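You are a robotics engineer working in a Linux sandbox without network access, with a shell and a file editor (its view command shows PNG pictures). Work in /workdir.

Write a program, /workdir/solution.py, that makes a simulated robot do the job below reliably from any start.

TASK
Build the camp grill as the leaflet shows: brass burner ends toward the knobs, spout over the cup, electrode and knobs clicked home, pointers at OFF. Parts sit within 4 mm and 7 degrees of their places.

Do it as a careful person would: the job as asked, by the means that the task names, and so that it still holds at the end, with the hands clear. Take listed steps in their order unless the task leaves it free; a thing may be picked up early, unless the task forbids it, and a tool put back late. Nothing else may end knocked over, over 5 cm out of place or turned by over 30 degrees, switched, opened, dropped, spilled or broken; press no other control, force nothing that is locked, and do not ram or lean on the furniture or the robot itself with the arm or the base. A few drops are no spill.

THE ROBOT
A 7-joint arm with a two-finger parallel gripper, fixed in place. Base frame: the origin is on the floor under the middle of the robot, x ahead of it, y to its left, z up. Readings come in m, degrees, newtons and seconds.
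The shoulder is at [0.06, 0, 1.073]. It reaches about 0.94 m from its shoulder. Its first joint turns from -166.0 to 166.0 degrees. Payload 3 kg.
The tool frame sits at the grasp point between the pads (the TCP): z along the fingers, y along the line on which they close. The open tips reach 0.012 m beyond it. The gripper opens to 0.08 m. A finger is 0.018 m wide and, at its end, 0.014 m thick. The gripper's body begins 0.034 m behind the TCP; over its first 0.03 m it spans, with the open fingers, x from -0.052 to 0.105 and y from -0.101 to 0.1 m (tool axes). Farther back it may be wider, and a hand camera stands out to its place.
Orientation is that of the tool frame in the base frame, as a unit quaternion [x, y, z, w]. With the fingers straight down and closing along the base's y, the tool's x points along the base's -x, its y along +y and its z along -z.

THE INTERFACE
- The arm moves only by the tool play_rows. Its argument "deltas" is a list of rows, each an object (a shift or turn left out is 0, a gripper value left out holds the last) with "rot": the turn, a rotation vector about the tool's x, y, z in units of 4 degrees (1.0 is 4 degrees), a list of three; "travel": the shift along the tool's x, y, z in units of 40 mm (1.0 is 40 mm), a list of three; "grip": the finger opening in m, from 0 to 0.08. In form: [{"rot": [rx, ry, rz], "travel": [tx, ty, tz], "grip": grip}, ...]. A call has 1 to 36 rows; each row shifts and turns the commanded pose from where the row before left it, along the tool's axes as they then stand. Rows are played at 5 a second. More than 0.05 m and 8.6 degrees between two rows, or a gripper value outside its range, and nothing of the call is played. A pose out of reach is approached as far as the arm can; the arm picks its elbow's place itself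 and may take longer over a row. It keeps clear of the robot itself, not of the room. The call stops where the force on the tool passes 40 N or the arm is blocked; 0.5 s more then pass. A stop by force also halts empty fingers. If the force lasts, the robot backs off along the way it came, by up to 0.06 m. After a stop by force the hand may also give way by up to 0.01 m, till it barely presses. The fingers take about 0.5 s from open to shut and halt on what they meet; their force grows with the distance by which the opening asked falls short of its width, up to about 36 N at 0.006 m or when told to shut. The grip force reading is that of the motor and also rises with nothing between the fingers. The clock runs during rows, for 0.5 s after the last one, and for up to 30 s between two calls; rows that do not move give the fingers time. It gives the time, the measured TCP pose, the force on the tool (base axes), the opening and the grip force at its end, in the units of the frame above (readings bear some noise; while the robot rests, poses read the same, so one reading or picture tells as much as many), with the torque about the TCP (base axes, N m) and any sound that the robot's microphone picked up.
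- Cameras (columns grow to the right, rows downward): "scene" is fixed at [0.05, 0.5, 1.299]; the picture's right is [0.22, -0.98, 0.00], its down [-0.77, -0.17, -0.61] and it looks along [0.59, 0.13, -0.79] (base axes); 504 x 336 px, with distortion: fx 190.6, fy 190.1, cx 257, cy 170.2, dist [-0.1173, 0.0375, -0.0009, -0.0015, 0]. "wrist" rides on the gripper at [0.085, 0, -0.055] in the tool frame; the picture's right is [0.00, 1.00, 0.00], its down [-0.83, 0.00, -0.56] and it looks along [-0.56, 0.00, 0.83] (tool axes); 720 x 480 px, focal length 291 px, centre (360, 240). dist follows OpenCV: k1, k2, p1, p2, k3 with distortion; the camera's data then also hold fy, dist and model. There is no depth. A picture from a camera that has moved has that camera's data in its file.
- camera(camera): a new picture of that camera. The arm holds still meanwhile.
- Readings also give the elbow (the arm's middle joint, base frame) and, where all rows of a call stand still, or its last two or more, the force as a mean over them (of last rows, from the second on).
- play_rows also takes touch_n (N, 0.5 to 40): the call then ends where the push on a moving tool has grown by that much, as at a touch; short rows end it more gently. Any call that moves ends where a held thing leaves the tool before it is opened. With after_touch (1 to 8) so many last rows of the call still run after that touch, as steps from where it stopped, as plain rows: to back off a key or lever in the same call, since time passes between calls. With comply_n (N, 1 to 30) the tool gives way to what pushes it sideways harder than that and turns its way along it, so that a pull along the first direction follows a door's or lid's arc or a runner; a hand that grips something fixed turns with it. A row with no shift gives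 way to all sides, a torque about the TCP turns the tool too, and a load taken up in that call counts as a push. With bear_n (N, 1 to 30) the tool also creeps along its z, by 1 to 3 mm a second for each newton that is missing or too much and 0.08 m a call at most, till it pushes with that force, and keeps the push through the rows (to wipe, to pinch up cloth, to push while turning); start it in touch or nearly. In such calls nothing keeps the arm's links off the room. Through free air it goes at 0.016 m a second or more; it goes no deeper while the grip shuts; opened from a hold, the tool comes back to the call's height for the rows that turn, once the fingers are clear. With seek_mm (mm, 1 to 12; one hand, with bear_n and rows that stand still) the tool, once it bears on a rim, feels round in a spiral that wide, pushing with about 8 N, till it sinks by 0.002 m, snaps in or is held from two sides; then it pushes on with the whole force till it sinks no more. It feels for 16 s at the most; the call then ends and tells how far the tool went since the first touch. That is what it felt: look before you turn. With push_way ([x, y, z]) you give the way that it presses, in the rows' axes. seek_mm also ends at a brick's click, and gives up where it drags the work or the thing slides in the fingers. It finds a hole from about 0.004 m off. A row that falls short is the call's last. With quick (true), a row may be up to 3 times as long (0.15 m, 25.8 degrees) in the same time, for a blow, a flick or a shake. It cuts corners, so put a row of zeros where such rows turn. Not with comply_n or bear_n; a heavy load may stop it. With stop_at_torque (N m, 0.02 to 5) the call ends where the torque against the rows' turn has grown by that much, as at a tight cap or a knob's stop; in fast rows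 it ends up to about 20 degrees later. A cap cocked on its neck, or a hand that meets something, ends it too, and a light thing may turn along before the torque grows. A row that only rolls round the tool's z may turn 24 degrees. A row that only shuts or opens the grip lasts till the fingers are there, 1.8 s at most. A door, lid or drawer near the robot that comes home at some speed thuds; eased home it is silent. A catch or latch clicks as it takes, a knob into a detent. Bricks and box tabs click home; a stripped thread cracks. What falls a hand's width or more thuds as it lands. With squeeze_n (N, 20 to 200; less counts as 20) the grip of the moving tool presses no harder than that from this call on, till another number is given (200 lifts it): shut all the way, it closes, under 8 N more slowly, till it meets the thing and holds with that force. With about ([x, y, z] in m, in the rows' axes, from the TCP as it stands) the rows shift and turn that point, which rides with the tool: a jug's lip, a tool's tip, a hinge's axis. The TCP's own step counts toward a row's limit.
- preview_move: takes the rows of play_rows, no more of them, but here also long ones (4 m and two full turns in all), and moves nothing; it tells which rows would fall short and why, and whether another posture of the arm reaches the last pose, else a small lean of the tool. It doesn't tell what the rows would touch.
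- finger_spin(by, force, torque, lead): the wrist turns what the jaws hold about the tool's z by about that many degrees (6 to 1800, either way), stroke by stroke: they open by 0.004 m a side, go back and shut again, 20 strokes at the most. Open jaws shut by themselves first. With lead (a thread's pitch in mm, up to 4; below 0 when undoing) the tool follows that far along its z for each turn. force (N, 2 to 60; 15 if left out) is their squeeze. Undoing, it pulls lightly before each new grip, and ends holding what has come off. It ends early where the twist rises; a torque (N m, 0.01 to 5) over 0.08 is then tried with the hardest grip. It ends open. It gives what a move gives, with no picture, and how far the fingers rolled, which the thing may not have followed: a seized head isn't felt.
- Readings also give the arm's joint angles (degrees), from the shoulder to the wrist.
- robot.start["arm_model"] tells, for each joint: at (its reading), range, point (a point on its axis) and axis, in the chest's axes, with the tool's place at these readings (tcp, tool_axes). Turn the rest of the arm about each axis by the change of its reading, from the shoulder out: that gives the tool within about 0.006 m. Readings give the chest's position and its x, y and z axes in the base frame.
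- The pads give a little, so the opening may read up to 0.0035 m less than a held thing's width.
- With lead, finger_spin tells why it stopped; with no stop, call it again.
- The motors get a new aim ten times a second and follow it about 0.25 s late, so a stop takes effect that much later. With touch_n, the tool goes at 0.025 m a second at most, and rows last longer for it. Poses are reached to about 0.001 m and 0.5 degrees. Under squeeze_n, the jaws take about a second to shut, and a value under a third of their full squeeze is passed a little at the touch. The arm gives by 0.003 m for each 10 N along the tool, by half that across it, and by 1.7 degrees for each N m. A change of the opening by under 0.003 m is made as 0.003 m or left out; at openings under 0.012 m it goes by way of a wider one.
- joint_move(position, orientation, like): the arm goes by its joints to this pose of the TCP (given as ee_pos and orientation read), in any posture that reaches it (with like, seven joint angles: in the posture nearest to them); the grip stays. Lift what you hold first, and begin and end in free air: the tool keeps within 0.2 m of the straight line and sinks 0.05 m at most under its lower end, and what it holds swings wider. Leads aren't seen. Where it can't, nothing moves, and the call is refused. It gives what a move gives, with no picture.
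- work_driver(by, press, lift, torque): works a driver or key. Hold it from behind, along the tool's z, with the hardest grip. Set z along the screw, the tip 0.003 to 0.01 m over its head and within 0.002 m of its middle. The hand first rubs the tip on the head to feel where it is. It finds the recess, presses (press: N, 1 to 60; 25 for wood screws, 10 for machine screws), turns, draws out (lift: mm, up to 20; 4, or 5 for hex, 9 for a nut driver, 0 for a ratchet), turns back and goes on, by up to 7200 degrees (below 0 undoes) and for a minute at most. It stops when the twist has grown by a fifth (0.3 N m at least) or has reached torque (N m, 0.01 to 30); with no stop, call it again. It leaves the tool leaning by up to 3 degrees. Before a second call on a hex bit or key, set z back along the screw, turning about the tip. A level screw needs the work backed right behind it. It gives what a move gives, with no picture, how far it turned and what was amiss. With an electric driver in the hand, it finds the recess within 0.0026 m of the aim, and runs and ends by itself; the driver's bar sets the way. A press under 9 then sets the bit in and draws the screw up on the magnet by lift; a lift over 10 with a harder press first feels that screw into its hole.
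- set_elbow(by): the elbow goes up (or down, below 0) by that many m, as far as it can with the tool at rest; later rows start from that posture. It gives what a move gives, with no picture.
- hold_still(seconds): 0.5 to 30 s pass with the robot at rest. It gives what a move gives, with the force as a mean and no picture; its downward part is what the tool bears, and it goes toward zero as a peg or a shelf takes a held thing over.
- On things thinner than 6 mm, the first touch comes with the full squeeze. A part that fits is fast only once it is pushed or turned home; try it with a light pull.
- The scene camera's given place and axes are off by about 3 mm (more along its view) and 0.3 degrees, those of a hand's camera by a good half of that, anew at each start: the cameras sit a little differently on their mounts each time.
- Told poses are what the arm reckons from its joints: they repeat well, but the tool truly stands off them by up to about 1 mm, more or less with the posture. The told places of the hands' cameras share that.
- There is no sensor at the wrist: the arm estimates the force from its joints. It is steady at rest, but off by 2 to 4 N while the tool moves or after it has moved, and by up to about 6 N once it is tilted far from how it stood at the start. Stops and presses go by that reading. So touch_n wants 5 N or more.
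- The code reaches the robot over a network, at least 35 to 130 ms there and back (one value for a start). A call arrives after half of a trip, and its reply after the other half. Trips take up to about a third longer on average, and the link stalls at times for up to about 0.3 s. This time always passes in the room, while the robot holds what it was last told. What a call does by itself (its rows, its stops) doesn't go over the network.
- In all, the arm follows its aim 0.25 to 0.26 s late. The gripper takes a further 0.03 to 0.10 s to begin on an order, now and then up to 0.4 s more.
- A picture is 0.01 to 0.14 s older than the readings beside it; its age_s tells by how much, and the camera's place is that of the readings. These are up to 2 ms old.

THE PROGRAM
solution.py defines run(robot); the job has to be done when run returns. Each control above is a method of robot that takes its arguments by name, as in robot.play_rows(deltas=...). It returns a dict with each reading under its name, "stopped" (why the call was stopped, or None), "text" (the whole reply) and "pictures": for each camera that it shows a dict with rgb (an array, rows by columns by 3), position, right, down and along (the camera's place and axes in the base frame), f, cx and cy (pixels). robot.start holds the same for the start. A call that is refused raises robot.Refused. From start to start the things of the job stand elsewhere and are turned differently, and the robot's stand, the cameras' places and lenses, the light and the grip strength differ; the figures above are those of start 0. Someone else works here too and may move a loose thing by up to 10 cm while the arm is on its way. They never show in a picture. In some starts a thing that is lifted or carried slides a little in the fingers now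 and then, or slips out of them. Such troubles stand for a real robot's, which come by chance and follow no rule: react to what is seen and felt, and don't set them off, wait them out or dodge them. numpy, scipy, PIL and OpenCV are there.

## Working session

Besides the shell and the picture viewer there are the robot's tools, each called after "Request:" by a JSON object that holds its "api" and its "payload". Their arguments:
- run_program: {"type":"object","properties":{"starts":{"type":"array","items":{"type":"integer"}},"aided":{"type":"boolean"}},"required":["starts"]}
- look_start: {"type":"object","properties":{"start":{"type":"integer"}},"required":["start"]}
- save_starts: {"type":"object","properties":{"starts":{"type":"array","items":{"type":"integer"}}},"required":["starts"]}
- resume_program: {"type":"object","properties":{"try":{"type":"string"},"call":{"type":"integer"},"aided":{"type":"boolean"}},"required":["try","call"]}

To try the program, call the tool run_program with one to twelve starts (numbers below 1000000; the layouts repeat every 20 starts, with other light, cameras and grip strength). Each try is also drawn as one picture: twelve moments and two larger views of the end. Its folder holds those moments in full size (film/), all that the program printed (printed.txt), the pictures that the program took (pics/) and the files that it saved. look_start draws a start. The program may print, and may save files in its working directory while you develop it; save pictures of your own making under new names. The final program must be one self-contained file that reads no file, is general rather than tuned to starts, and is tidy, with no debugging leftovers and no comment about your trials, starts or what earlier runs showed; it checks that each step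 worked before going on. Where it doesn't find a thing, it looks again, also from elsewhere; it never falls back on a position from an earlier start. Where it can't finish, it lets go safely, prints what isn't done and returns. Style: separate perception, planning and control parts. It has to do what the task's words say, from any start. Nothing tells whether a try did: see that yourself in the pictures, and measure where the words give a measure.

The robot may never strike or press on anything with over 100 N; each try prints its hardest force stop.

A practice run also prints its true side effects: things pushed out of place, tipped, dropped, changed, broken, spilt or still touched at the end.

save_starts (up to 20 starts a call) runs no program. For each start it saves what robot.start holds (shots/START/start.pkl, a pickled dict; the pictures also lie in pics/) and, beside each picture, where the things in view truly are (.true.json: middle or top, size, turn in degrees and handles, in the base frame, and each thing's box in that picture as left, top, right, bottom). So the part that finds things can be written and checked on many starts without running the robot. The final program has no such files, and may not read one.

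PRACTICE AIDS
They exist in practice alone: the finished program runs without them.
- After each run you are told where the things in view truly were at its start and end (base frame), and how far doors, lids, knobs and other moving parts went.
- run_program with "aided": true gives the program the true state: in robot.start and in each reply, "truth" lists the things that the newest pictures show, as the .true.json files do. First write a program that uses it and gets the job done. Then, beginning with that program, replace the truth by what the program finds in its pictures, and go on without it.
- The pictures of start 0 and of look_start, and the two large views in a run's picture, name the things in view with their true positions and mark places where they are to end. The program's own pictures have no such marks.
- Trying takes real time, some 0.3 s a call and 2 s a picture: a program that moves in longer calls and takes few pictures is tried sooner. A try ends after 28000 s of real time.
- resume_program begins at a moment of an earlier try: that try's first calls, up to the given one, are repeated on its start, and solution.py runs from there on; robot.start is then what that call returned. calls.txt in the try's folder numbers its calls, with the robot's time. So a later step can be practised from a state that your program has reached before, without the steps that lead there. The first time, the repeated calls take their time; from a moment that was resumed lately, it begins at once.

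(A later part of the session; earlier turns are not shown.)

```bash
cd /workdir; cat src/60_planner.py
```

```text
# ----------------------------------------------------------------------------
# Planning: grips, viewpoints and routes
# ----------------------------------------------------------------------------

RELEASE_GAP, MOST_GRIPS = 3.5, 400
FINGER_PLAY = {14: 0.0, 9: 0.2, 5: 0.8, 3: 3.0}     # spare opening before a grip, and its cost


@dataclass(eq=False)
class Place:
    """Where a part may be put: a seat, or a stopover from which it can be gripped better."""
    host: Thing
    local: np.ndarray
    entry: float = 0.0
    seat: int = None
    cost: float = 0.0
    swing: list = ()            # the tool's way down in the part's frame, if the part is laid over from upended

    @property
    def pose(self):
        return self.host.pose @ self.local


@dataclass
class Plan:
    """How to take a part and where to put it, or else the way to slide it free."""
    grip: Grip
    opening: float
    cost: float
    place: Place = None
    way: list = None
    swing: list = ()            # the tool's way up in the part's frame, if the part is upended


def cost_of(plan):
    return plan.cost if plan else np.inf


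def is_roomy(plan):
    return plan is not None and plan.opening > plan.grip.width + 4


def way_out(tool):
    """The steepest direction in which open fingers can leave what lies between them."""
    return unit(UP - tool[2, 1] * tool[:3, 1] - 1e-3 * tool[:3, 2])


def steepness(tools):
    """The cost of tool poses that are not upright; most of it goes to jaws that don't close level."""
    return (1 + tools[..., 2, 2]) + 3 * np.abs(tools[..., 2, 1])


def heading_of(tool):
    return np.degrees(np.arctan2(-tool[0, 1], tool[1, 1]))


def chance_grips(shape, pose):
    """Pinches that would hold a thing however it lies, found by sweeping the pads over it from many sides."""
    def swept(image, cells):
        return cv2.dilate(image, np.ones((cells, cells), np.uint8))

    points, grips = apply(pose, shape.skin(2)), []
    middle, level_axis = points.mean(0), pose[:3, np.abs(pose[2, :3]).argmin()]
    stride = int(np.clip(np.ptp(shape.hull, axis=0).max() / 30, 2, 6))
    headings = np.degrees(np.arctan2(level_axis[1], level_axis[0])) + np.arange(0, 360, 15)
    for heading, roll, pitch in grid_of(headings, (0, -12, 12, -24, 24), range(-60, 61, 15)):
        tool = shift(*middle) @ turn(z=heading) @ turn(x=roll) @ tool_down(0, pitch)
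        local = apply(inverse(tool), points)
        corner = 2 * np.floor(local[:, ::2].min(0) / 2) - 8
        cells = np.round((local[:, ::2] - corner) / 2).astype(int)
        sides = np.full((2, *cells.max(0) + 5), -1e3, np.float32)
        for image, side in zip(sides, SIDES):
            np.maximum.at(image, tuple(cells.T), np.float32(side * local[:, 1]))
        left, right = swept(sides[0], 7), swept(sides[1], 7)
        width, thickness = left + right, swept(sides[0], 2) + swept(sides[1], 2)
        bulge, skew = swept(sides[0], 11) + swept(sides[1], 11) - width, width - swept(thickness, 7)
        x, z = np.meshgrid(*(start + 2 * np.arange(count) for start, count in zip(corner, width.shape)), indexing="ij")
        spots = np.dstack([x, (right - left) / 2, z - 3])
        tips = (tool[2, 3] + (spots + (0, 0, FINGER_TIP)) @ tool[2, :3]
                - 9 * abs(tool[2, 0]) - (width / 2 + 17) * abs(tool[2, 1]))
        costs = 3 + skew / 2 + np.minimum(width - swept(thickness, 3), 2) / 2 + np.hypot(x, z) / 30
        firm = (width > 2.2) & (width < 70) & (bulge < 0.8) & (skew < 4) & (tips > points[:, 2].min() + 0.8)
        for row in np.flatnonzero(firm.any(1) & (x[:, 0] / 2 % stride == 0)):
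            depths = np.flatnonzero(firm[row])
            grips += [Grip(inverse(pose) @ tool @ shift(*spots[row, k]), width[row, k], costs[row, k], doubt=6)
                      for k in {depths[0], depths[costs[row, depths].argmin()]}]
    return grips


def come_to_rest(kind, pose):
    """The thing turned about its middle into the nearest of its rests."""
    top = max((pose[:3, :3] @ rest[2, :3] for rest in kind.rests), key=lambda top: top[2])
    pivot = shift(*apply(pose, kind.shape.middle))
    return pivot @ turn(*righting(top)) @ inverse(pivot) @ pose


def righting(direction):
    """The least turn that makes the direction point up, as a rotation vector."""
    return unit(np.cross(direction, UP)) * np.degrees(np.arccos(np.clip(direction[2], -1, 1)))


def arc(foot, heading, length, angles, pitches):
    """Tool poses on a circle about the foot, which lies that way and at these angles from straight down."""
    return [shift(*foot) @ turn(z=heading) @ turn(y=-angle) @ shift(z=length) @ turn(y=angle) @ tool_down(0, pitch)
            for angle, pitch in zip(angles, pitches)]


def spread(toll, start):
    """The least sum of tolls from the start to each cell of a grid."""
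    distance = np.full(toll.shape, np.inf)
    distance[start] = 0
    for _ in range(max(toll.shape)):
        distance = np.minimum(distance, minimum_filter(distance, 3) + toll)
        for axis in range(toll.ndim):
            distance = np.minimum(distance, minimum_filter1d(distance, 3, axis) + 0.7 * toll)
    return distance


def trace_back(distance, end):
    """The cells from the start to the end."""
    way = [np.array(end)]
    while distance[tuple(way[0])] > 0:
        near = np.clip(way[0] + grid_of(*[(-1, 0, 1)] * distance.ndim).astype(int), 0, np.array(distance.shape) - 1)
        way.insert(0, near[distance[tuple(near.T)].argmin()])
    return way


class Planner:
    """Chooses tool poses that the arm reaches and that keep the hand clear of things."""

    def __init__(self, kinematics, world):
        self.kinematics, self.world = kinematics, world
        self.hand, self.coarse_hand = hand_shape().skin(4), hand_shape().skin(14)
        self.shut_fingers = finger_shape(0.1).skin(2)

    def relief(self, *left_out):
        return Relief(self.world.others(*left_out), yaw_of(self.world.one(FIREBOX).pose))

    def fingers(self, opening):
        return self.shut_fingers + np.sign(self.shut_fingers[:, 1:2]) * (0, opening / 2, 0)

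    def body(self, opening, load=None):
        """Points on all that travels with the tool; load is a shape with its pose in the tool frame."""
        points = [self.coarse_hand, self.fingers(opening)[::12]]
        return np.vstack(points + ([apply(load[1], load[0].skin(12))] if load else []))

    def finger_risk(self, relief, tool, opening):
        """How near the fingers come to things at this pose and on their way out."""
        way = way_out(tool)
        poses = [shift(*step * way) @ tool for step in ((0, 15, 30) if way[2] < 0.99 else (0,))]
        tight = relief.room(poses, self.fingers(opening), 0, 1, 2, 4).min(1) < 0.4
        return np.inf if tight[0] else np.dot((1.0, 0.6, 0.3), tight[1:])

    def hand_risk(self, relief, poses):
        near, far = relief.room(poses, self.hand, 2, 7)
        return np.where(near < 1.5, np.inf, np.clip(1 - far / 8, 0, 1))

    def effort(self, relief, poses):
        """Postures for the poses and their strain, which is endless where the arm can't go."""
        joints, short = self.kinematics.solve(poses)
        _, anchors, _ = self.kinematics.forward(joints)
        blocked = short > 0.5
        for share in (0.0, 0.3, 0.6):
            link = anchors[:, 4] + share * (anchors[:, 3] - anchors[:, 4])
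            blocked |= relief.room([shift(*point) for point in link], [(0, 0, 0)], 70)[0] < 75
        return joints, np.where(blocked, np.inf, self.kinematics.strain(joints))

    def _rate(self, relief, poses, costs):
        """Adds the hand's risk and the arm's strain to the costs; also gives the postures."""
        costs = np.where(poses[:, 2, 2] > 0.1, np.inf, costs)
        joints = np.zeros((len(poses), 7))
        for measure in ("hand", "arm"):
            good = np.isfinite(costs)
            if good.any() and measure == "hand":
                costs[good] += self.hand_risk(relief, poses[good])
            elif good.any():
                joints[good], strain = self.effort(relief, poses[good])
                ways = [shift(*50 * way_out(pose) + 20 * UP) for pose in poses[good]]
                costs[good] += strain + self.effort(relief, ways @ poses[good])[1]
        return costs, joints

    def _rate_grips(self, relief, holds, costs):
        """The same for pairs of a part's pose and a grip, both at rest and tipped up."""
        if any(grip.tilt for _, grip in holds):
            tipped_up = [raised(hanging(pose, grip) @ grip.tool, 30) for pose, grip in holds]
            costs = self._rate(relief, np.array(tipped_up), costs)[0]
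        return self._rate(relief, np.array([pose @ grip.tool for pose, grip in holds]), costs)

    def usable(self, thing, grips, relief=None):
        """The likeliest grips that come from above as the thing now lies, and plainly run into nothing."""
        def clear(grip):
            shape, way = thing.kind.shape, way_out(thing.pose @ grip.tool) @ thing.pose[:3, :3]
            fingers = apply(grip.tool, self.fingers(grip.width + 3)[::5])
            return not shape.holds(apply(grip.tool, self.hand), 3) and (
                shape.holds(fingers, 0) or not any(shape.holds(fingers + back * way, 0) for back in (8, 16, 30)))

        tools = thing.pose @ np.reshape([grip.tool for grip in grips], (-1, 4, 4))
        order = np.argsort(steepness(tools) + [grip.cost for grip in grips], kind="stable")
        order = order[tools[order, 2, 2] < -0.25]
        if relief and len(order) > MOST_GRIPS:
            order = order[relief.room(tools[order], self.coarse_hand, 2)[0] > 1.5]
            order = [k for k in order if relief.room(tools[k], self.fingers(grips[k].width + 3)[::12], 0)[0] > 0.4]
        return [grips[k] for k in order[:MOST_GRIPS] if clear(grips[k])]

    def picks(self, relief, thing, grips):
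        """The grips that can be had where the thing lies: (grip, opening, cost, posture)."""
        grips = self.usable(thing, grips, relief)
        if not grips:
            return []
        tools = np.array([thing.pose @ grip.tool for grip in grips])
        options = np.array([[self.finger_risk(relief, tool, min(grip.width + play, 80)) + cost
                             for play, cost in FINGER_PLAY.items()] for grip, tool in zip(grips, tools)])
        options[np.isinf(options[:, -1])] = np.inf
        openings = np.array(list(FINGER_PLAY))[options.argmin(1)] + [grip.width for grip in grips]
        costs = options.min(1) + steepness(tools) + [grip.cost for grip in grips]
        costs, joints = self._rate_grips(relief, [(thing.pose, grip) for grip in grips], costs)
        return [pick for pick in zip(grips, openings, costs, joints) if np.isfinite(pick[2])]

    def plans(self, relief, picks, places):
        """Yields the ways to put a part at one of the places after one of the picks, about best first."""
        pairs = [(pick, place, place.pose @ pick[0].result.tool) for pick, place in product(picks, places)]
        pairs = sorted(((pick[2] + place.cost + steepness(tool), pick, place, tool) for pick, place, tool in pairs
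                        if tool[2, 2] < 0.1), key=lambda pair: pair[0])
        for first in range(0, len(pairs), 500):
            costs, picks, places, tools = zip(*pairs[first:first + 500])
            costs = [cost + self.finger_risk(relief, tool, pick[0].result.width + RELEASE_GAP)
                     for cost, pick, tool in zip(costs, picks, tools)]
            holds = [(place.pose, pick[0].result) for pick, place in zip(picks, places)]
            costs, joints = self._rate_grips(relief, holds, costs)
            costs += np.abs(joints - [pick[3] for pick in picks])[:, 4:].sum(1) / 300
            for k in np.argsort(costs)[:np.isfinite(costs).sum()]:
                yield Plan(*picks[k][:2], costs[k], places[k])

    def seating(self, thing, relief=None):
        """The best plan that takes the thing straight to a free seat, if there is one."""
        kind, relief = thing.kind, relief or self.relief(thing)
        seats = [Place(self.world.one(FIREBOX), pose, kind.entry, seat) for seat in self.world.free_seats(kind)
                 for pose in turned_alike(kind, kind.seats[seat])]
        return next(self.plans(relief, self.picks(relief, thing, kind.grips), seats), None)

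    def stands(self, relief, thing):
        """The stands on the grill from which the thing could go on to a seat."""
        kind, firebox = thing.kind, self.world.one(FIREBOX)
        rooms = relief.room([firebox.pose @ stand for stand in kind.stands], kind.shape.skin(6), 3)[0]
        onward = [(stand, self.seating(Thing(kind, firebox.pose @ stand), relief))
                  for stand, room in zip(kind.stands, rooms) if room > -2 - kind.entry * kind.round]
        return [Place(firebox, pose, kind.entry * kind.round, cost=plan.cost) for stand, plan in onward if plan
                for pose in turned_alike(kind, stand)]

    def open_spots(self, relief, thing):
        """For each tray and the plate, the point of its floor with the most room round it."""
        for host in self.world.things:
            if host.kind.floor and host is not thing and tilt_of(host.pose) < 3:
                xs, ys = np.outer(host.kind.shape.hull.max(0)[:2], np.linspace(-0.7, 0.7, 9))
                points = grid_of(xs, ys, (host.kind.floor,))
                rooms = relief.room([host.pose @ shift(*point) for point in points], [(0, 0, 2)], 20, 30, 40, 55, 70)
                yield host, points[((rooms > 0).sum(0) - np.hypot(*points.T[:2]) / 200).argmax()]

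    def lay_downs(self, relief, thing):
        """Open places where the thing can be let go so that it comes to rest as near upright as may be."""
        shape, turns = thing.kind.shape, []
        rests = [(thing.pose[:3, :3] @ rest[2, :3], round(tilt_of(rest))) for rest in thing.kind.rests]
        for tilt in {tilt for _, tilt in rests if tilt < tilt_of(come_to_rest(thing.kind, thing.pose)) + 10}:
            way = righting(max((top for top, its_tilt in rests if its_tilt == tilt), key=lambda top: top[2]))
            for short in (0, 14, 28, 42)[:2 if tilt and len(rests) > 2 else 4]:
                pose = turn(*way - short * unit(way)) @ thing.pose
                at_rest = come_to_rest(thing.kind, pose)
                fall = apply(resting_on(0, shape, pose) - resting_on(0, shape, at_rest), shape.middle)[2]
                if not short or (np.linalg.norm(way) > short + 10 and fall < 25):
                    turns.append((turn(z=-yaw_of(pose)) @ pose, tilt / 12 + short / 14))
        return [replace(place, local=raised(place.local, fall), cost=place.cost + fall / 2)
                for place in self._open_places(relief, thing, turns) for fall in (0, 6, 14)]

    def _open_places(self, relief, thing, turns):
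        """The places at the open spots where the thing has room; turns are its attitudes with their costs."""
        shape = thing.kind.shape
        places = [Place(host, shift(*spot[:2]) @ resting_on(spot[2], shape, turn(z=yaw) @ pose), cost=cost)
                  for host, spot in self.open_spots(relief, thing) for pose, cost in turns for yaw in ALL_ROUND]
        rooms = relief.room([place.pose for place in places], shape.skin(10), 6)[0] if places else []
        return [place for place, room in zip(places, rooms) if room > -2]

    def turning_over(self, relief, thing, grips):
        """For a long part on its back: upend it by one end, and lay it over while it pivots in the fingers."""
        def far_end(grip):
            return apply(inverse(grip.tool), shape.middle - (np.sign(grip.tool[0, 3]) * half, 0, 0))

        def cost_of_way(poses):
            return self._rate(relief, np.array(poses), np.zeros(len(poses)))[0].max()

        shape, half = thing.kind.shape, np.ptp(thing.kind.shape.hull[:, 0]) / 2
        grips = [grip for grip in grips if 8 < half - abs(grip.tool[0, 3]) < 26
                 and abs((thing.pose @ grip.tool)[2, 1]) < 0.1 and 0.4 < unit(far_end(grip))[0] < 0.9]
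        for grip, opening, cost, _ in sorted(self.picks(relief, thing, grips), key=lambda pick: pick[2])[:6]:
            tool, (across, _, along) = thing.pose @ grip.tool, far_end(grip)
            length, hang = np.hypot(across, along), np.degrees(np.arctan2(across, along))
            angles = np.linspace(np.degrees(np.arctan2(tool[2, 0], -tool[2, 2])) - hang, 0, 10)
            up = arc(apply(tool, (across, 0, along)) + 6 * UP, heading_of(tool), length, angles, angles + hang)
            plans = []
            for place in self._open_places(relief, thing, [(frame(), 0)]) if np.isfinite(cost_of_way(up)) else ():
                down = arc((half + 3, 0, 8), 0, length, np.linspace(20, 88, 10), np.linspace(hang + 20, 0, 10))
                down = [shift(-k) @ pose for k, pose in enumerate(down)]
                plans.append(Plan(grip, opening, cost + cost_of_way(place.pose @ down), replace(place, swing=down),
                                  swing=list(inverse(thing.pose) @ up)))
            if np.isfinite(min(map(cost_of, plans), default=np.inf)):
                return min(plans, key=cost_of)
        return None

    def setting_down(self, thing, relief=None, look_ahead=True):
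        """The best plan that lays the thing down in an open place from which it can go on, if there is one."""
        kind, relief = thing.kind, relief or self.relief(thing)
        grips = [*kind.grips, *kind.spare_grips, *(chance_grips(kind.shape, thing.pose) if kind is not PLATE else ())]
        if kind in (BURNER, SHIELD) and tilt_of(thing.pose) > 135 and (plan := self.turning_over(relief, thing, grips)):
            return plan
        tried = []
        for plan in self.plans(relief, self.picks(relief, thing, grips), self.lay_downs(relief, thing)):
            floor = apply(plan.place.host.pose, (0, 0, plan.place.host.kind.floor))[2]
            pose = shift(*apply(plan.place.pose, kind.shape.middle)[:2]) @ resting_on(
                floor, kind.shape, come_to_rest(kind, plan.place.pose))
            if all(max(gap(pose, other)) > 40 for _, other in tried):
                if not look_ahead or self._goes_on(Thing(kind, pose), relief):
                    return plan
                tried.append((plan, pose))
            if len(tried) == 8:
                break
        return tried[0][0] if tried else None

    def _goes_on(self, thing, relief):
        plan = self.best_plan(thing, relief, False)
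        if not (plan and plan.place):
            return False
        return plan.place.host.kind is FIREBOX or tilt_of(plan.place.pose) < tilt_of(thing.pose) - 25

    def best_plan(self, thing, relief=None, look_ahead=True):
        """Straight to a seat with a roomy grip if that can be; else a slide, a tight grip or a stopover."""
        kind, relief = thing.kind, relief or self.relief(thing)
        plan = self.seating(thing, relief)
        if plan and not is_roomy(plan) and kind is SHIELD:
            plan = self.slide(relief, thing) or plan
        if plan is None and kind.stands:
            grips = kind.grips if kind.round else [*kind.grips, *kind.spare_grips]
            plan = next(self.plans(relief, self.picks(relief, thing, grips), self.stands(relief, thing)), None)
        if plan is None and kind is SHIELD and tilt_of(thing.pose) < 3:
            plan = self.slide(relief, thing)
        return plan or self.setting_down(thing, relief, look_ahead) or self.slide(relief, thing)

    def hindrance(self, thing):
        """The small loose part without which the thing could be gripped much better, if there is one."""
        def distance(part):
            return np.linalg.norm(apply(thing.pose, thing.kind.shape.points) - part.middle, axis=1).min()

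        cost = cost_of(self.best_plan(thing))
        for part in sorted(self.world.loose(KNOB) + self.world.loose(CUP), key=distance):
            if part is not thing and distance(part) < 65:
                if cost_of(self.best_plan(thing, self.relief(thing, part))) < cost - 2 and self.setting_down(part):
                    return part
        return None

    def presses(self, relief, thing):
        """A few unlike ways to rest the fingertips on the thing, best first."""
        skin, chosen = apply(thing.pose, thing.kind.shape.skin(3)), []
        top = skin[(skin[:, 2] - 0.3 * np.hypot(*(skin - thing.middle).T[:2])).argmax()]
        on_top = lying(thing.pose, presses_on([top], ALL_ROUND, 2))
        for press in self.usable(thing, [*thing.kind.presses, *on_top]):
            tool = thing.pose @ press.tool
            if (len(chosen) < 10 and all(np.hypot(*gap(press.tool, other.tool)) > 25 for other in chosen)
                    and relief.room(tool, self.body(press.width), 2)[0, 0] > 0
                    and np.isfinite(self._rate(relief, tool[None], [0.0])[0][0])):
                chosen.append(press)
        return chosen

    def slide(self, relief, thing):
        """For a hemmed-in thing: where to press on it, and its way to a place where it can be gripped."""
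        kind, presses = thing.kind, self.presses(relief, thing)
        if not presses:
            return None
        steps = np.arange(-45, 46) * 3.5
        moves, size, start = grid_of(steps, steps, (0,)), (len(steps),) * 2, (len(steps) // 2,) * 2
        rest = Thing(kind, come_to_rest(kind, thing.pose))
        top = thing.pose[:3, :3] @ rest.pose[2, :3]
        if 0.9 < top[2] < 0.998:        # a ramp rides up what it lies on
            moves[:, 2] = np.maximum(0, -moves @ top / top[2])
        poses, skin = np.array([shift(*move) @ thing.pose for move in moves]), kind.shape.skin(14)
        rubbing = np.dot((60, 6, 1), np.array(relief.room(poses, skin, 0, 1, 4)) < -2)
        near = (rubbing < 60) | (np.linalg.norm(moves, axis=1) < 6)
        ends = poses @ inverse(thing.pose) @ rest.pose
        ends[:, 2, 3] -= relief.room(ends, skin, 0)[0]
        level = (apply(inverse(thing.pose), thing.middle) @ (ends - poses)[:, 2, :3].T + (ends - poses)[:, 2, 3]) > -30
        grips = (self.usable(rest, [*kind.grips, *kind.spare_grips])
                 or self.usable(rest, chance_grips(kind.shape, rest.pose)))
        ways = []
        for press in presses:
            toll = np.full(len(poses), np.inf)
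            clear = relief.room(poses[near] @ press.tool, self.body(press.width), 2)[0] > 0
            toll[near] = np.where(clear & level[near], 1 + rubbing[near], np.inf)
            distance = spread(toll.reshape(size), start)
            behind = (moves @ thing.pose[:3, 1] * press.tool[1, 3] < 1) | (kind is not SHIELD)
            reached = np.flatnonzero(np.isfinite(distance.ravel()) & (rubbing < 6) & behind & moves.any(1))
            total = distance.ravel()[reached] + self._cramp(relief, ends[reached], skin, grips[:3])
            for end in reached[np.argsort(total)[:40:8]]:
                if self.picks(relief, Thing(kind, ends[end]), grips):
                    way = trace_back(distance, np.unravel_index(end, size))
                    way = [inverse(thing.pose) @ poses[np.ravel_multi_index(cell, size)] for cell in way]
                    ways.append(Plan(press, press.width, total[reached == end][0], way=way))
                    break
            if len(ways) > 1:
                break
        return min(ways, key=cost_of, default=None)

    def _cramp(self, relief, poses, skin, grips):
        """For each pose of a thing, how tight the easiest of these grips would be, and how uneven the ground is."""
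        best = np.full(len(poses), np.inf)
        for grip in grips:
            rooms = relief.room(poses @ grip.tool, self.body(grip.width + 5), 1, 3, 6, 10)
            best = np.minimum(best, np.dot((1000, 40, 15, 5), np.array(rooms) < 0.3))
        return best + 200 * (relief.room(poses, skin[np.abs(skin[:, 0]) < 8], 0)[0] > 1.5)

    def standoff(self, tool, distance, aside=0):
        """The tool drawn back and to its upper or nearer side, as far as it reaches, with the open hand clear."""
        relief, way = self.relief(), way_out(tool)
        side = tool[:3, 1] * np.sign(tool[:3, 1] @ (5 * UP - unit(tool[:3, 3] * (1, 1, 0))))
        poses = np.array([shift(*share * (distance * way + aside * side)) @ tool for share in (1, 0.8, 0.6, 0.4)])
        poses[:, 2, 3] += np.maximum(0, 4 - relief.room(poses, self.body(80), 3)[0])
        return poses[np.argmax(self.effort(relief, poses)[1] < 1.5)]

    def viewpoint(self, point, distance, heading, pitch, body):
        """A free tool pose with the point in clear view, as near as may be to the wishes."""
        relief = self.relief()
        ray = NOMINAL_MOUNT[:3, :3] @ unit((0, -0.15, 1))
        wishes = grid_of(np.arange(-180, 180, 15), (0, -15, 15, -30 * np.sign(pitch)), (0, 30, 70, 120))
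        poses = np.array([shift(*point) @ tool_down(heading + turned, pitch + leaned)
                          @ shift(*(-NOMINAL_MOUNT[:3, 3] - (distance + back) * ray))
                          for turned, leaned, back in wishes])
        costs = np.abs(wishes) @ (1 / 45, 1 / 25, 1 / 40) + self.effort(relief, poses)[1]
        costs[relief.room(poses, body, 15)[0] < 15] = np.inf
        return poses[costs.argmin()] if np.isfinite(costs.min()) else None

    def routes(self, start, joints, goal, body, relief):
        """Ways from start to goal, lowest first: straight up, across above all things, straight down."""
        goal_joints = self.kinematics.solve([goal])[0][0]
        expected = (goal_joints - joints) @ (1, 0, 1, 0, 0, 0, -1)
        swing = expected + wrap(heading_of(goal) - heading_of(start) - expected)
        unswung = frame(turn(z=-swing)[:3, :3] @ goal[:3, :3], goal[:3, 3])
        distance, angle = gap(start, unswung)
        shares = np.linspace(0, 1, int(np.clip(max(distance / 20, (angle + abs(swing)) / 8), 2, 30)) + 1)
        inward = unit((self.kinematics.anchors[0] - (start + goal)[:3, 3] / 2) * (1, 1, 0))
        routes = []
        for bow in (0, 80, -80, 160):
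            poses = np.array([blend(start, unswung, share) for share in shares])
            poses[:, :3, :3] = [turn(z=share * swing)[:3, :3] for share in shares] @ poses[:, :3, :3]
            poses[:, :3, 3] += np.outer(bow * np.sin(np.pi * shares), inward)
            lack = 12 - relief.room(poses, body, 15)[0]
            level = np.where(lack > 0, poses[:, 2, 3] + lack, 0).max()
            poses[:, 2, 3] = np.maximum(poses[:, 2, 3], level)
            routes.append((poses[:, 2, 3].mean() + abs(bow) / 3, list(poses)))
        return [poses for _, poses in sorted(routes, key=lambda route: route[0])]
```

```bash
cd /workdir; cat src/70_arm.py src/75_scout.py
```

```text
# ----------------------------------------------------------------------------
# Control: the robot's tools in mm and degrees
# ----------------------------------------------------------------------------

class Trouble(Exception):
    """A step did not go as it should."""


class Dropped(Trouble):
    """The held thing left the fingers."""


def row_between(a, b):
    twist = to_twist(inverse(a) @ b)
    return {"travel": (twist[:3] / 40).tolist(), "rot": (twist[3:] / 4).tolist()}


class Arm:
    """Moves the tool along poses, works the fingers and takes pictures."""

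    def __init__(self, robot):
        self.robot = robot
        self.kinematics = Kinematics(robot.start["arm_model"], robot.start["chest position"])
        self.lens = Lens()
        self.camera_offsets = []
        self.clicks = 0
        self._note(robot.start)

    def _note(self, reply):
        self.reply = reply
        rotation = Rotation.from_quat(reply["orientation"]).as_matrix()
        self.pose = frame(rotation, 1000 * np.array(reply["ee_pos"]))
        self.joints = np.array(reply["joint angles"], float)
        self.opening = 1000 * reply["gripper_width"]
        self.force = np.array(reply["contact_force"], float)
        self.stopped = reply["stopped"]
        self.clicks += any(sound in str(reply.get("heard")) for sound in ("click", "snap"))

    def play(self, rows, **options):
        """Plays the rows; tells whether they ran to their end."""
        for first in range(0, len(rows), 36):
            self._note(self.robot.play_rows(deltas=rows[first:first + 36], **options))
            if "left the tool" in str(self.stopped):
                raise Dropped("a part slipped from the fingers")
            if self.stopped:
                return False
        return True

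    def rows(self, poses, step, start=None):
        """Rows of at most step mm through the poses."""
        rows, last = [], self.pose if start is None else start
        for pose in poses:
            distance, angle = gap(last, pose)
            count = int(max(distance / step, angle / 8.3)) + 1
            between = [blend(last, pose, k / count) for k in range(count + 1)]
            rows += [row_between(a, b) for a, b in zip(between[:-1], between[1:])]
            last = pose
        return rows

    def move(self, pose, step=20.0, **options):
        return self.play(self.rows([pose], step), **options)

    def can_follow(self, poses):
        rows = [row_between(a, b) for a, b in zip([self.pose, *poses], poses)]
        return "row" not in str(self.robot.preview_move(deltas=rows).get("would fall short"))

    def take_route(self, route, goal):
        """Up to the route, along it and down to the goal, with a pause at each corner."""
        rise, fall = (abs(a[2, 3] - b[2, 3]) > 3 for a, b in ((self.pose, route[0]), (route[-1], goal)))
        return self.play(self.rows(route[:1], 18) + [{}] * int(rise) + self.rows(route[1:], 35, route[0])
                         + [{}] * int(fall) + self.rows([goal], 18, route[-1]))

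    def raise_elbow(self):
        self._note(self.robot.set_elbow(by=0.25))

    def take_usual_posture(self):
        """Comes back to the tool's present pose by way of the joints."""
        like = self.kinematics.solve([self.pose])[0][0].tolist()
        position, orientation = self.reply["ee_pos"], self.reply["orientation"]
        self._note(self.robot.joint_move(position=position, orientation=orientation, like=like))

    def set_fingers(self, opening, **options):
        self.play([{"grip": float(np.clip(opening, 0, 80)) / 1000}], **options)

    def rest(self, seconds=0.5):
        self._note(self.robot.hold_still(seconds=seconds))

    def look(self):
        """A wrist picture. Its camera data tell the tool's pose more finely than the readings."""
        self.rest()
        picture = self.robot.camera(camera="wrist")["pictures"]["wrist"]
        axes = np.array([picture["right"], picture["down"], picture["along"]]).T
        camera = frame(Rotation.from_matrix(axes).as_matrix(), 1000 * np.array(picture["position"]))
        tool = camera @ inverse(NOMINAL_MOUNT)
        self.camera_offsets.append(tool[:3, 3] - self.pose[:3, 3])
        self.pose = shift(*-np.mean(self.camera_offsets, 0)) @ tool
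        return View(picture, self.pose, self.opening, self.lens)
# ----------------------------------------------------------------------------
# Control: travelling and looking
# ----------------------------------------------------------------------------

SHOULDER = np.array([60.0, 0.0, 0.0])
SURVEY_SPOTS = ((12, 400), (12, 570), (45, 570), (78, 570), (78, 400), (45, 400))    # bearing, range
SURVEY_HEIGHT = 1080.0
SURVEY_TURNS = (-50, 0, 50)     # how the camera is turned in one wide search after the other


def camera_at(position, heading, pitch):
    """The tool pose that has the camera at this position."""
    return shift(*position) @ tool_down(heading, pitch) @ shift(*-NOMINAL_MOUNT[:3, 3])


def bearing(angle):
    return turn(z=angle)[:3, 0]


class NoWay(Trouble):
    """The arm can't get to a pose."""


class Amiss(Trouble):
    """A trouble that calls for a new look at a certain thing."""

    def __init__(self, thing, how="is not where it should be"):
        super().__init__(f"the {thing.kind.name} {how}")
        self.thing = thing


class Scout:
    """Takes the tool and its load through free air, and keeps the world up to date."""

    def __init__(self, arm, world, planner):
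        self.arm, self.world, self.planner = arm, world, planner
        self.load, self.hold = None, None       # the held thing and its pose in the tool frame
        self.grip = None                        # how it was taken
        self.wide_searches = 0

    def body(self):
        return self.planner.body(self.arm.opening, self.load and (self.load.kind.shape, self.hold))

    def travel(self, goal):
        """Goes to the goal; an empty arm that has wound itself up is first unwound high over the table."""
        if abs(self.arm.joints[2]) > 75 and not self.load:
            self._go(camera_at(SHOULDER + 500 * bearing(45) + 1220 * UP, 45, 0))
            with suppress(self.arm.robot.Refused):
                self.arm.take_usual_posture()
        self._go(goal)

    def _go(self, goal):
        arm = self.arm
        if max(gap(arm.pose, goal)) < 4:
            return
        for route in self.planner.routes(arm.pose, arm.joints, goal, self.body(), self.planner.relief()):
            if arm.can_follow([*route, goal]):
                if not arm.take_route(route, goal) or gap(arm.pose, goal)[0] > 10:
                    raise Trouble("the arm was stopped on its way")
                if abs(arm.joints[2]) > 20:
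                    arm.raise_elbow()
                return
        raise NoWay("the arm found no way")

    def look(self):
        """A picture; it also tells how a load now sits in the fingers, save the plate, which shows too little."""
        view = self.arm.look()
        if self.load and not self.grip.tilt:
            self.load.support, hold = find_in_hand(view, self.load.kind.shape, self.hold)
            self.hold = hold if self.load.support > 0.3 else self.hold
        if self.load:
            view.riders.append((self.load.kind.shape, self.hold))
        return view

    def survey(self, turned=0):
        """Pictures of the whole table from above."""
        views = []
        for angle, distance in SURVEY_SPOTS:
            pose = camera_at(SHOULDER + distance * bearing(angle) + SURVEY_HEIGHT * UP, angle + turned, -15)
            if self.world.all(FIREBOX):
                self.travel(pose)
            elif not self.arm.move(pose, 35):
                raise Trouble("the arm was stopped on its way")
            views.append(self.look())
        return views

    def get_bearings(self):
        """Finds all things for the first time, and the camera's true place with the firebox's help."""
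        arm, world = self.arm, self.world
        arm.set_fingers(80)
        arm.move(raised(arm.pose, max(0, 1050 - arm.pose[2, 3])))
        views = self.survey()
        table = [SHOULDER + distance * bearing(angle) + TABLE_TOP * UP
                 for angle, distance in grid_of(np.arange(5, 85, 1.5), np.arange(400, 750, 15))]
        arm.lens.white = table_white(views, np.array(table))
        world.find_furnishings(views)
        if not world.all(FIREBOX):
            raise Trouble("the firebox was not found")
        firebox = world.one(FIREBOX)
        close = []
        for heading in (215, 135, 45, -45):
            self.travel(camera_at(firebox.middle - 70 * bearing(heading) + 215 * UP, heading, -12))
            close.append(self.look())
        firebox.pose = calibrate([views[2], views[5], *close], FIREBOX.shape, firebox.pose)
        for thing in world.things:
            if thing is not firebox:
                world.settle(thing, views)
        world.find_parts(views)
        for tray in world.all(PLATE_TRAY) + world.all(BURNER_TRAY):
            if world.missing():
                world.find_parts([*self.look_round(tray.middle, 260, (-50, 50)), *views])

    def look_from(self, point, distance, ways):
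        """Pictures of a point; ways are the tool's headings and pitches."""
        views = []
        for heading, pitch in ways:
            pose = self.planner.viewpoint(point, distance, heading, pitch, self.body())
            if pose is not None:
                with suppress(NoWay):
                    self.travel(pose)
                    views.append(self.look())
        return views or [self.look()]

    def look_round(self, point, distance, turns):
        """Pictures of a point from nearly above, with the camera turned by these angles from facing outward."""
        outward = np.degrees(np.arctan2(point[1], point[0] - SHOULDER[0]))
        return self.look_from(point, distance, [(outward + angle, -12) for angle in turns])

    def look_closely(self, shape, pose):
        """Pictures of a thing from above and slantwise from both its sides."""
        middle = apply(pose, shape.middle)
        sideways = [(yaw_of(pose) + 90 * side, 12) for side in SIDES]
        return self.look_round(middle, 140, (0,)) + self.look_from(middle, 150, sideways)

    def confirm(self, thing, views):
        if not self.world.refit(thing, views) or self.world.is_gone(thing, views[-1]):
            raise Amiss(thing)

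    def follow(self, host):
        """Checks that a thing is where it was, and looks for it if it is not; tells whether it was."""
        views = [self.look()]
        if not self.world.in_view(host, views) or self.world.refit(host, views):
            return True
        self.arm.move(raised(self.arm.pose, 60))
        if host.kind.grips or not self.world.find_moved(host, [*views, self.look()]):
            raise Amiss(host)
        return False

    def take_stock(self, views):
        """Checks all that the views show, and looks closer at what seems amiss; tells which kinds went missing.

        A part that is gone is forgotten, and one that is off its seat is loose again.
        """
        world, gone = self.world, []
        for thing in sorted(world.things, key=lambda thing: bool(thing.kind.grips)):
            if not world.in_view(thing, views) or world.as_noted(thing, views):
                continue
            if not thing.kind.grips:
                world.find_moved(thing, views)
                continue
            close = self.look_round(thing.middle, 150, (-45, 45)) if thing.seat is not None else views
            if thing.seat is not None:
                world.refresh(world.one(FIREBOX), close)
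            if not world.refit(thing, close):
                world.things.remove(thing)
                gone.append(thing.kind)
            elif not world.sits_well(thing):
                thing.seat = None
        return [kind for kind in ORDER if kind in gone]

    def search(self, kinds, views, centre, half_width, needed):
        """Looks for missing parts in the views, and at the likeliest finds from close by."""
        world = self.world
        for kind in kinds:
            finds = []
            for quality, pose in world.strays(kind, views, centre, half_width, 4):
                if kind in world.missing() and quality > WORTH_A_LOOK:
                    close = self.look_closely(kind.shape, pose)
                    finds += world.strays(kind, [*close, *views], apply(pose, kind.shape.middle), 45, 1, [pose])
                    world.add(kind, finds, SURELY_FOUND)
            world.add(kind, sorted(finds, key=merit, reverse=True), needed)

    def track_down(self, point):
        """Brings the world up to date round a point, and over the whole table if a part is still missing.

        What has fallen is looked for first, since it may hide other things.
        """
        world = self.world
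        views = self.look_round(point, 220, (0, -75, 75))
        self.search(world.missing(), views, point, 170, FOUND)
        self.search(self.take_stock(views), views, point, 170, FOUND)
        if world.missing():
            self.wide_searches += 1
            views = self.survey(SURVEY_TURNS[self.wide_searches % len(SURVEY_TURNS)])
            self.take_stock(views)
            world.find_furnishings(views)
            world.find_parts(views, SURELY_FOUND)
            self.search(world.missing(), views, *WORK_AREA, FOUND)
```

```bash
cd /workdir; cat src/80_hands.py src/90_job.py
```

```text
# ----------------------------------------------------------------------------
# Control: taking, sliding and putting
# ----------------------------------------------------------------------------

GIVE = 0.3      # how far the arm gives along the tool, in mm for each N


class Handler:
    """Takes parts and puts them down."""

    def __init__(self, scout):
        self.scout = scout
        self.arm, self.world, self.planner = scout.arm, scout.world, scout.planner

    def sink(self, goal, heights, touch=7, way=UP):
        """Comes down in stages, each of which takes out the error left; tells how far short a touch stopped it."""
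        for height in heights:
            left = (self.arm.pose - goal)[:3, 3] @ way - height
            if left > -2 and not self.arm.move(shift(*height * way) @ goal, np.clip(left / 6, 1.2, 5), touch_n=touch):
                break
        return (self.arm.pose - goal)[:3, 3] @ way

    def rise(self, goal, way=UP):
        """Eases off along way, and goes on to the goal."""
        clear = shift(*15 * way) @ self.arm.pose
        self.arm.play(self.arm.rows([clear], 4) + self.arm.rows([goal], 12, clear))

    def withdraw(self, opening):
        """Lets go with the fingers at this opening, and opens them fully once they are clear."""
        self.arm.set_fingers(opening)
        self.rise(self.planner.standoff(self.arm.pose, 60), way_out(self.arm.pose))
        self.arm.set_fingers(80)

    def tool_for(self, pose):
        return pose @ inverse(self.scout.hold)

    def guide(self, poses, step, touch):
        """Takes the held part through the poses."""
        self.arm.play(self.arm.rows([self.tool_for(pose) for pose in poses], step), touch_n=touch)

    def tilt_over(self, pose):
        return tilt_of(inverse(pose) @ self.arm.pose @ self.scout.hold)

    def swing(self, pose, share):
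        """Tips the held plate about its far pins to this share of the grip's tilt; other parts stay as they are."""
        tilt = left_to_tip(pose, self.scout.grip.tilt)
        if abs(tilt) > 2:
            shares = np.linspace(min(self.tilt_over(pose) / abs(tilt), 1), share, 9)
            self.guide([raised(pose @ tipped(share * tilt), 1.5 + 2 * share) for share in shares], 15, 14)

    def aim_at(self, thing, planning):
        """Looks at the thing from ever closer; ends just above it, with the plan for it."""
        views, plan = [], None
        for distance, aside in ((100, thing.kind.aside), (35, 0), (35, 0), (35, 0)):
            plan = planning(thing) or plan
            if plan is None:
                raise Amiss(thing, "can't be gripped where it lies")
            pose = self.planner.standoff(thing.pose @ plan.grip.tool, distance, aside)
            if len(views) > 1 and max(gap(self.arm.pose, pose)) < 8:
                break
            self.scout.travel(pose)
            if len(views) < 3:
                views.append(self.scout.look())
                self.scout.confirm(thing, views)
        return plan

    def slide(self, thing, plan):
        """Draws the thing along the plan's way with the fingertips resting on it."""
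        arm, press = self.arm, thing.pose @ plan.grip.tool
        arm.set_fingers(plan.opening)
        if abs(self.sink(press, (12, 4, -5), 5)) < 3.5:
            offset = arm.pose[2, 3] - press[2, 3]
            way = [raised(thing.pose @ step @ plan.grip.tool, offset) for step in plan.way[1:]]
            arm.play(arm.rows(way, 6), bear_n=6, push_way=(-press[2, :3]).tolist())
            thing.pose = raised(arm.pose, -offset) @ inverse(plan.grip.tool)
        self.withdraw(plan.opening)

    def close_on(self, thing, plan):
        """Brings the fingers round the thing and shuts them."""
        arm, goal = self.arm, thing.pose @ plan.grip.tool
        way = way_out(goal)
        arm.set_fingers(plan.opening)
        self.sink(goal, (14, 6), way=way)
        unloaded, heights = arm.force @ way, (-4,) if plan.grip.bottoms else (0, 0)
        short = self.sink(goal, heights, 6, way)
        if short > 2:
            raise Trouble(f"the fingers met something beside the {thing.kind.name}")
        if arm.force @ way - unloaded > 2 or plan.grip.tilt:
            arm.move(shift(*(0.8 if arm.stopped else 0.8 + short - heights[-1]) * way) @ arm.pose)
        arm.set_fingers(0, squeeze_n=thing.kind.squeeze)
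        arm.rest()
        if not -4 - plan.grip.doubt < arm.opening - plan.grip.result.width < 2.5 + plan.grip.doubt / 2:
            raise Trouble(f"the fingers missed the {thing.kind.name}")

    def take(self, thing, planning):
        """Picks the thing up as the planning says; tells where it is to go."""
        arm, scout = self.arm, self.scout
        for _ in range(3):
            plan = self.aim_at(thing, planning)
            if plan.way is None:
                break
            self.slide(thing, plan)
        else:
            raise Trouble(f"the {thing.kind.name} did not slide free")
        self.close_on(thing, plan)
        error = (inverse(arm.pose) @ thing.pose - inverse(plan.grip.tool))[:3, 3] * (1, 0, 1)
        scout.load, scout.grip = thing, plan.grip.result
        scout.hold = shift(*error) @ inverse(scout.grip.tool)
        thing.pose = arm.pose @ scout.hold
        self.world.things.remove(thing)
        self.swing(thing.pose, 1)
        if not arm.play(arm.rows([thing.pose @ pose for pose in plan.swing], 20), touch_n=14):
            raise Trouble(f"the {thing.kind.name} met something on its way up")
        self.rise(raised(arm.pose, 30))
        scout.look()
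        return plan.place

    def hover(self, place):
        """The tool pose that has the held part over the place, clear of the host and the parts in it."""
        host = self.world.base_of(place.host)
        top = max(apply(thing.pose, thing.kind.shape.hull)[:, 2].max() for thing in [host, *self.world.seated_in(host)])
        bottom = apply(place.pose, self.scout.load.kind.shape.hull)[:, 2].min()
        return raised(self.tool_for(hanging(place.pose, self.scout.grip)), max(place.entry + 30, top + 15 - bottom))

    def put(self, place):
        """Brings the held part to the place and lets go of it there."""
        scout, kind = self.scout, self.scout.load.kind
        host, to_seat = self.world.base_of(place.host), place.seat is not None
        if len(place.swing):
            return self.lay_over(place)
        for aside in (0, 0, 1.2, -1.2, 0):
            scout.travel(self.hover(place))
            if not scout.follow(host):
                continue
            scout.travel(self.hover(place))
            self.sink(self.tool_for(hanging(place.pose, scout.grip)), (place.entry + 18, place.entry + 10))
            if scout.grip.tilt:
                return self.lay_plate(place.pose)
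            self.world.refresh(host, [scout.look()])
            aim = place.pose @ shift(y=aside * bool(place.entry))
            self.guide([aim @ pose for pose in kind.way_in if to_seat], 1.5, 12)
            if self.lower(self.tool_for(aim), place.entry, kind.push * to_seat) and self.is_level(place):
                return self.release(self.arm.pose @ scout.hold)
            self.rise(raised(self.arm.pose, place.entry + 15))
        raise Trouble(f"the {kind.name} did not go in")

    def lay_over(self, place):
        """Sets a hanging part on its end and lays it down, while it pivots in the fingers."""
        first, *others = [place.pose @ pose for pose in place.swing]
        self.scout.travel(raised(first, 40))
        self.sink(first, (15, 0))
        self.arm.play(self.arm.rows(others, 10), touch_n=20)
        self.release(place.pose)

    def lay_plate(self, pose):
        """Swings the plate down and lets go of it; if it then isn't home, it is taken anew from there."""
        self.swing(pose, 0)
        if self.tilt_over(pose) > 8:
            self.swing(pose, 1)
            self.rise(raised(self.arm.pose, 30))
            raise Trouble("the cooking plate met something on its way down")
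        if not self.arm.stopped:
            self.sink(self.tool_for(pose), (-4,))
        self.release(pose)

    def lower(self, goal, entry, push):
        """Lowers the part into its guides, feeling round if it meets a rim; tells whether it is home."""
        arm, clicks = self.arm, self.arm.clicks
        if not entry:
            return self.sink(goal, (6, 2, -6), 5) < 10
        down = (-goal[2, :3]).tolist()
        if self.sink(goal, (entry + 5, entry + 1, 3, -5)) > max(entry - 3, 3.5):
            arm.play([{}] * 8, bear_n=push or 8, seek_mm=3, push_way=down)
        if push and arm.clicks == clicks:
            arm.play([{}] * 8, bear_n=push, push_way=down)
            arm.move(raised(arm.pose, GIVE * push))
        return -4 < arm.pose[2, 3] - goal[2, 3] < max(3, entry / 3) and (not push or arm.clicks > clicks)

    def is_level(self, place):
        """Whether a held guard is down at both ends; on one channel's rim it pivots in the fingers and would fall."""
        if place.seat is None or not self.scout.load.kind.way_in:
            return True
        self.scout.look()
        return self.tilt_over(place.pose) < 4

    def put_back(self):
        """Sets the held part down where it came from."""
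        pose, grip = self.scout.load.pose, self.scout.grip
        self.scout.travel(raised(self.tool_for(hanging(pose, grip)), 35))
        if grip.tilt:
            return self.lay_plate(pose)
        self.sink(self.tool_for(pose), (12, 4, -8))
        self.release(self.arm.pose @ self.scout.hold)

    def release(self, pose):
        """Lets go of the held part, which then should be at this pose."""
        thing, self.scout.load = self.scout.load, None
        thing.pose = pose
        self.world.things.append(thing)
        self.withdraw(max(self.scout.grip.width, self.arm.opening) + RELEASE_GAP + 1.5)
# ----------------------------------------------------------------------------
# The job
# ----------------------------------------------------------------------------

MOST_MOVES, MOST_TROUBLES, MOST_WIDE_SEARCHES = 36, 14, 5


class Job:
    def __init__(self, robot):
        self.arm, self.world = Arm(robot), World()
        self.planner = Planner(self.arm.kinematics, self.world)
        self.scout = Scout(self.arm, self.world, self.planner)
        self.handler = Handler(self.scout)
        self.failures = (Trouble, robot.Refused)
        self.moves = 0

    def next_part(self, kind):
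        """A loose part of the kind: one that lies in the grill's way, or else the easiest."""
        loose, on_grill = self.world.loose(kind), self.world.lying_on(self.world.one(FIREBOX))
        if not loose:
            raise Trouble(f"no {kind.name} was found")
        return min(loose, key=lambda thing: (thing not in on_grill, cost_of(self.planner.seating(thing))))

    def advance(self, thing):
        """Takes a part to its seat or to a stopover, or clears the way to it."""
        hindrance = None
        if not is_roomy(self.planner.seating(thing)):
            self.scout.take_stock(self.scout.look_round(thing.middle, 160, (-45, 45)))
            if thing not in self.world.things:
                raise Amiss(thing)
            hindrance = self.planner.hindrance(thing)
        if hindrance:
            self.move(hindrance, self.planner.setting_down)
        else:
            self.move(thing, self.planner.best_plan)

    def move(self, thing, planning):
        """Takes a part to where the planning says, and checks the outcome."""
        world = self.world
        self.moves += 1
        place = self.handler.take(thing, planning)
        self.handler.put(place)
        views = [self.scout.look()]
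        world.refresh(world.base_of(place.host), views)
        if thing.kind.aside:
            self.scout.travel(self.planner.standoff(self.arm.pose, 30, thing.kind.aside))
            views.append(self.scout.look())
        thing.seat = place.seat
        world.filled.add((thing.kind, place.seat))
        if not world.as_noted(thing, views, () if place.seat is None else thing.kind.jams):
            raise Amiss(thing)
        if thing.kind is PLATE:
            self.inspect()
        print(f"{thing.kind.name} {'set down on the way' if thing.seat is None else 'in place'}")

    def empty_hand(self):
        if self.scout.load:
            self.handler.put_back()
        else:
            self.handler.withdraw(self.arm.opening + 4)

    def recover(self, trouble):
        """Empties the hand, gets clear and finds out anew how things stand."""
        under_hand = np.array([*self.arm.pose[:2, 3], TABLE_TOP + 20])
        point = trouble.thing.middle if isinstance(trouble, Amiss) else under_hand
        self.empty_hand()
        self.scout.track_down(point)

    def undone(self):
        return [kind for kind in ORDER if self.world.free_seats(kind)]

    def is_lost(self, kind):
        return not self.world.loose(kind) and self.scout.wide_searches >= MOST_WIDE_SEARCHES

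    def inspect(self):
        """Looks the grill over from three sides; parts that don't sit right are loose again."""
        self.scout.take_stock(self.scout.look_round(self.world.one(FIREBOX).middle, 230, (-70, 70, 0)))

    def build(self):
        """Works through the leaflet's steps; tells whether all are done."""
        trouble = None
        for _ in range(MOST_TROUBLES):
            try:
                if not self.world.all(FIREBOX):
                    self.scout.get_bearings()
                elif trouble:
                    self.recover(trouble)
                while self.undone():
                    if self.moves == MOST_MOVES or self.is_lost(self.undone()[0]):
                        return False
                    self.advance(self.next_part(self.undone()[0]))
                self.inspect()
                if self.undone():
                    raise Trouble(f"the {self.undone()[0].name} is out of place")
                return True
            except self.failures as error:
                print(error)
                trouble = error
                if isinstance(error, Dropped):
                    self.scout.load = None
        return False

    def give_up(self):
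        """Sets down what is held and takes the hand away."""
        try:
            if self.world.all(FIREBOX):
                self.empty_hand()
        except self.failures as error:
            print(error)
        print("not done:", ", ".join(kind.name for kind in self.undone()) or "the last check")


def run(robot):
    job = Job(robot)
    if job.build():
        print("the grill is built")
    else:
        job.give_up()
```

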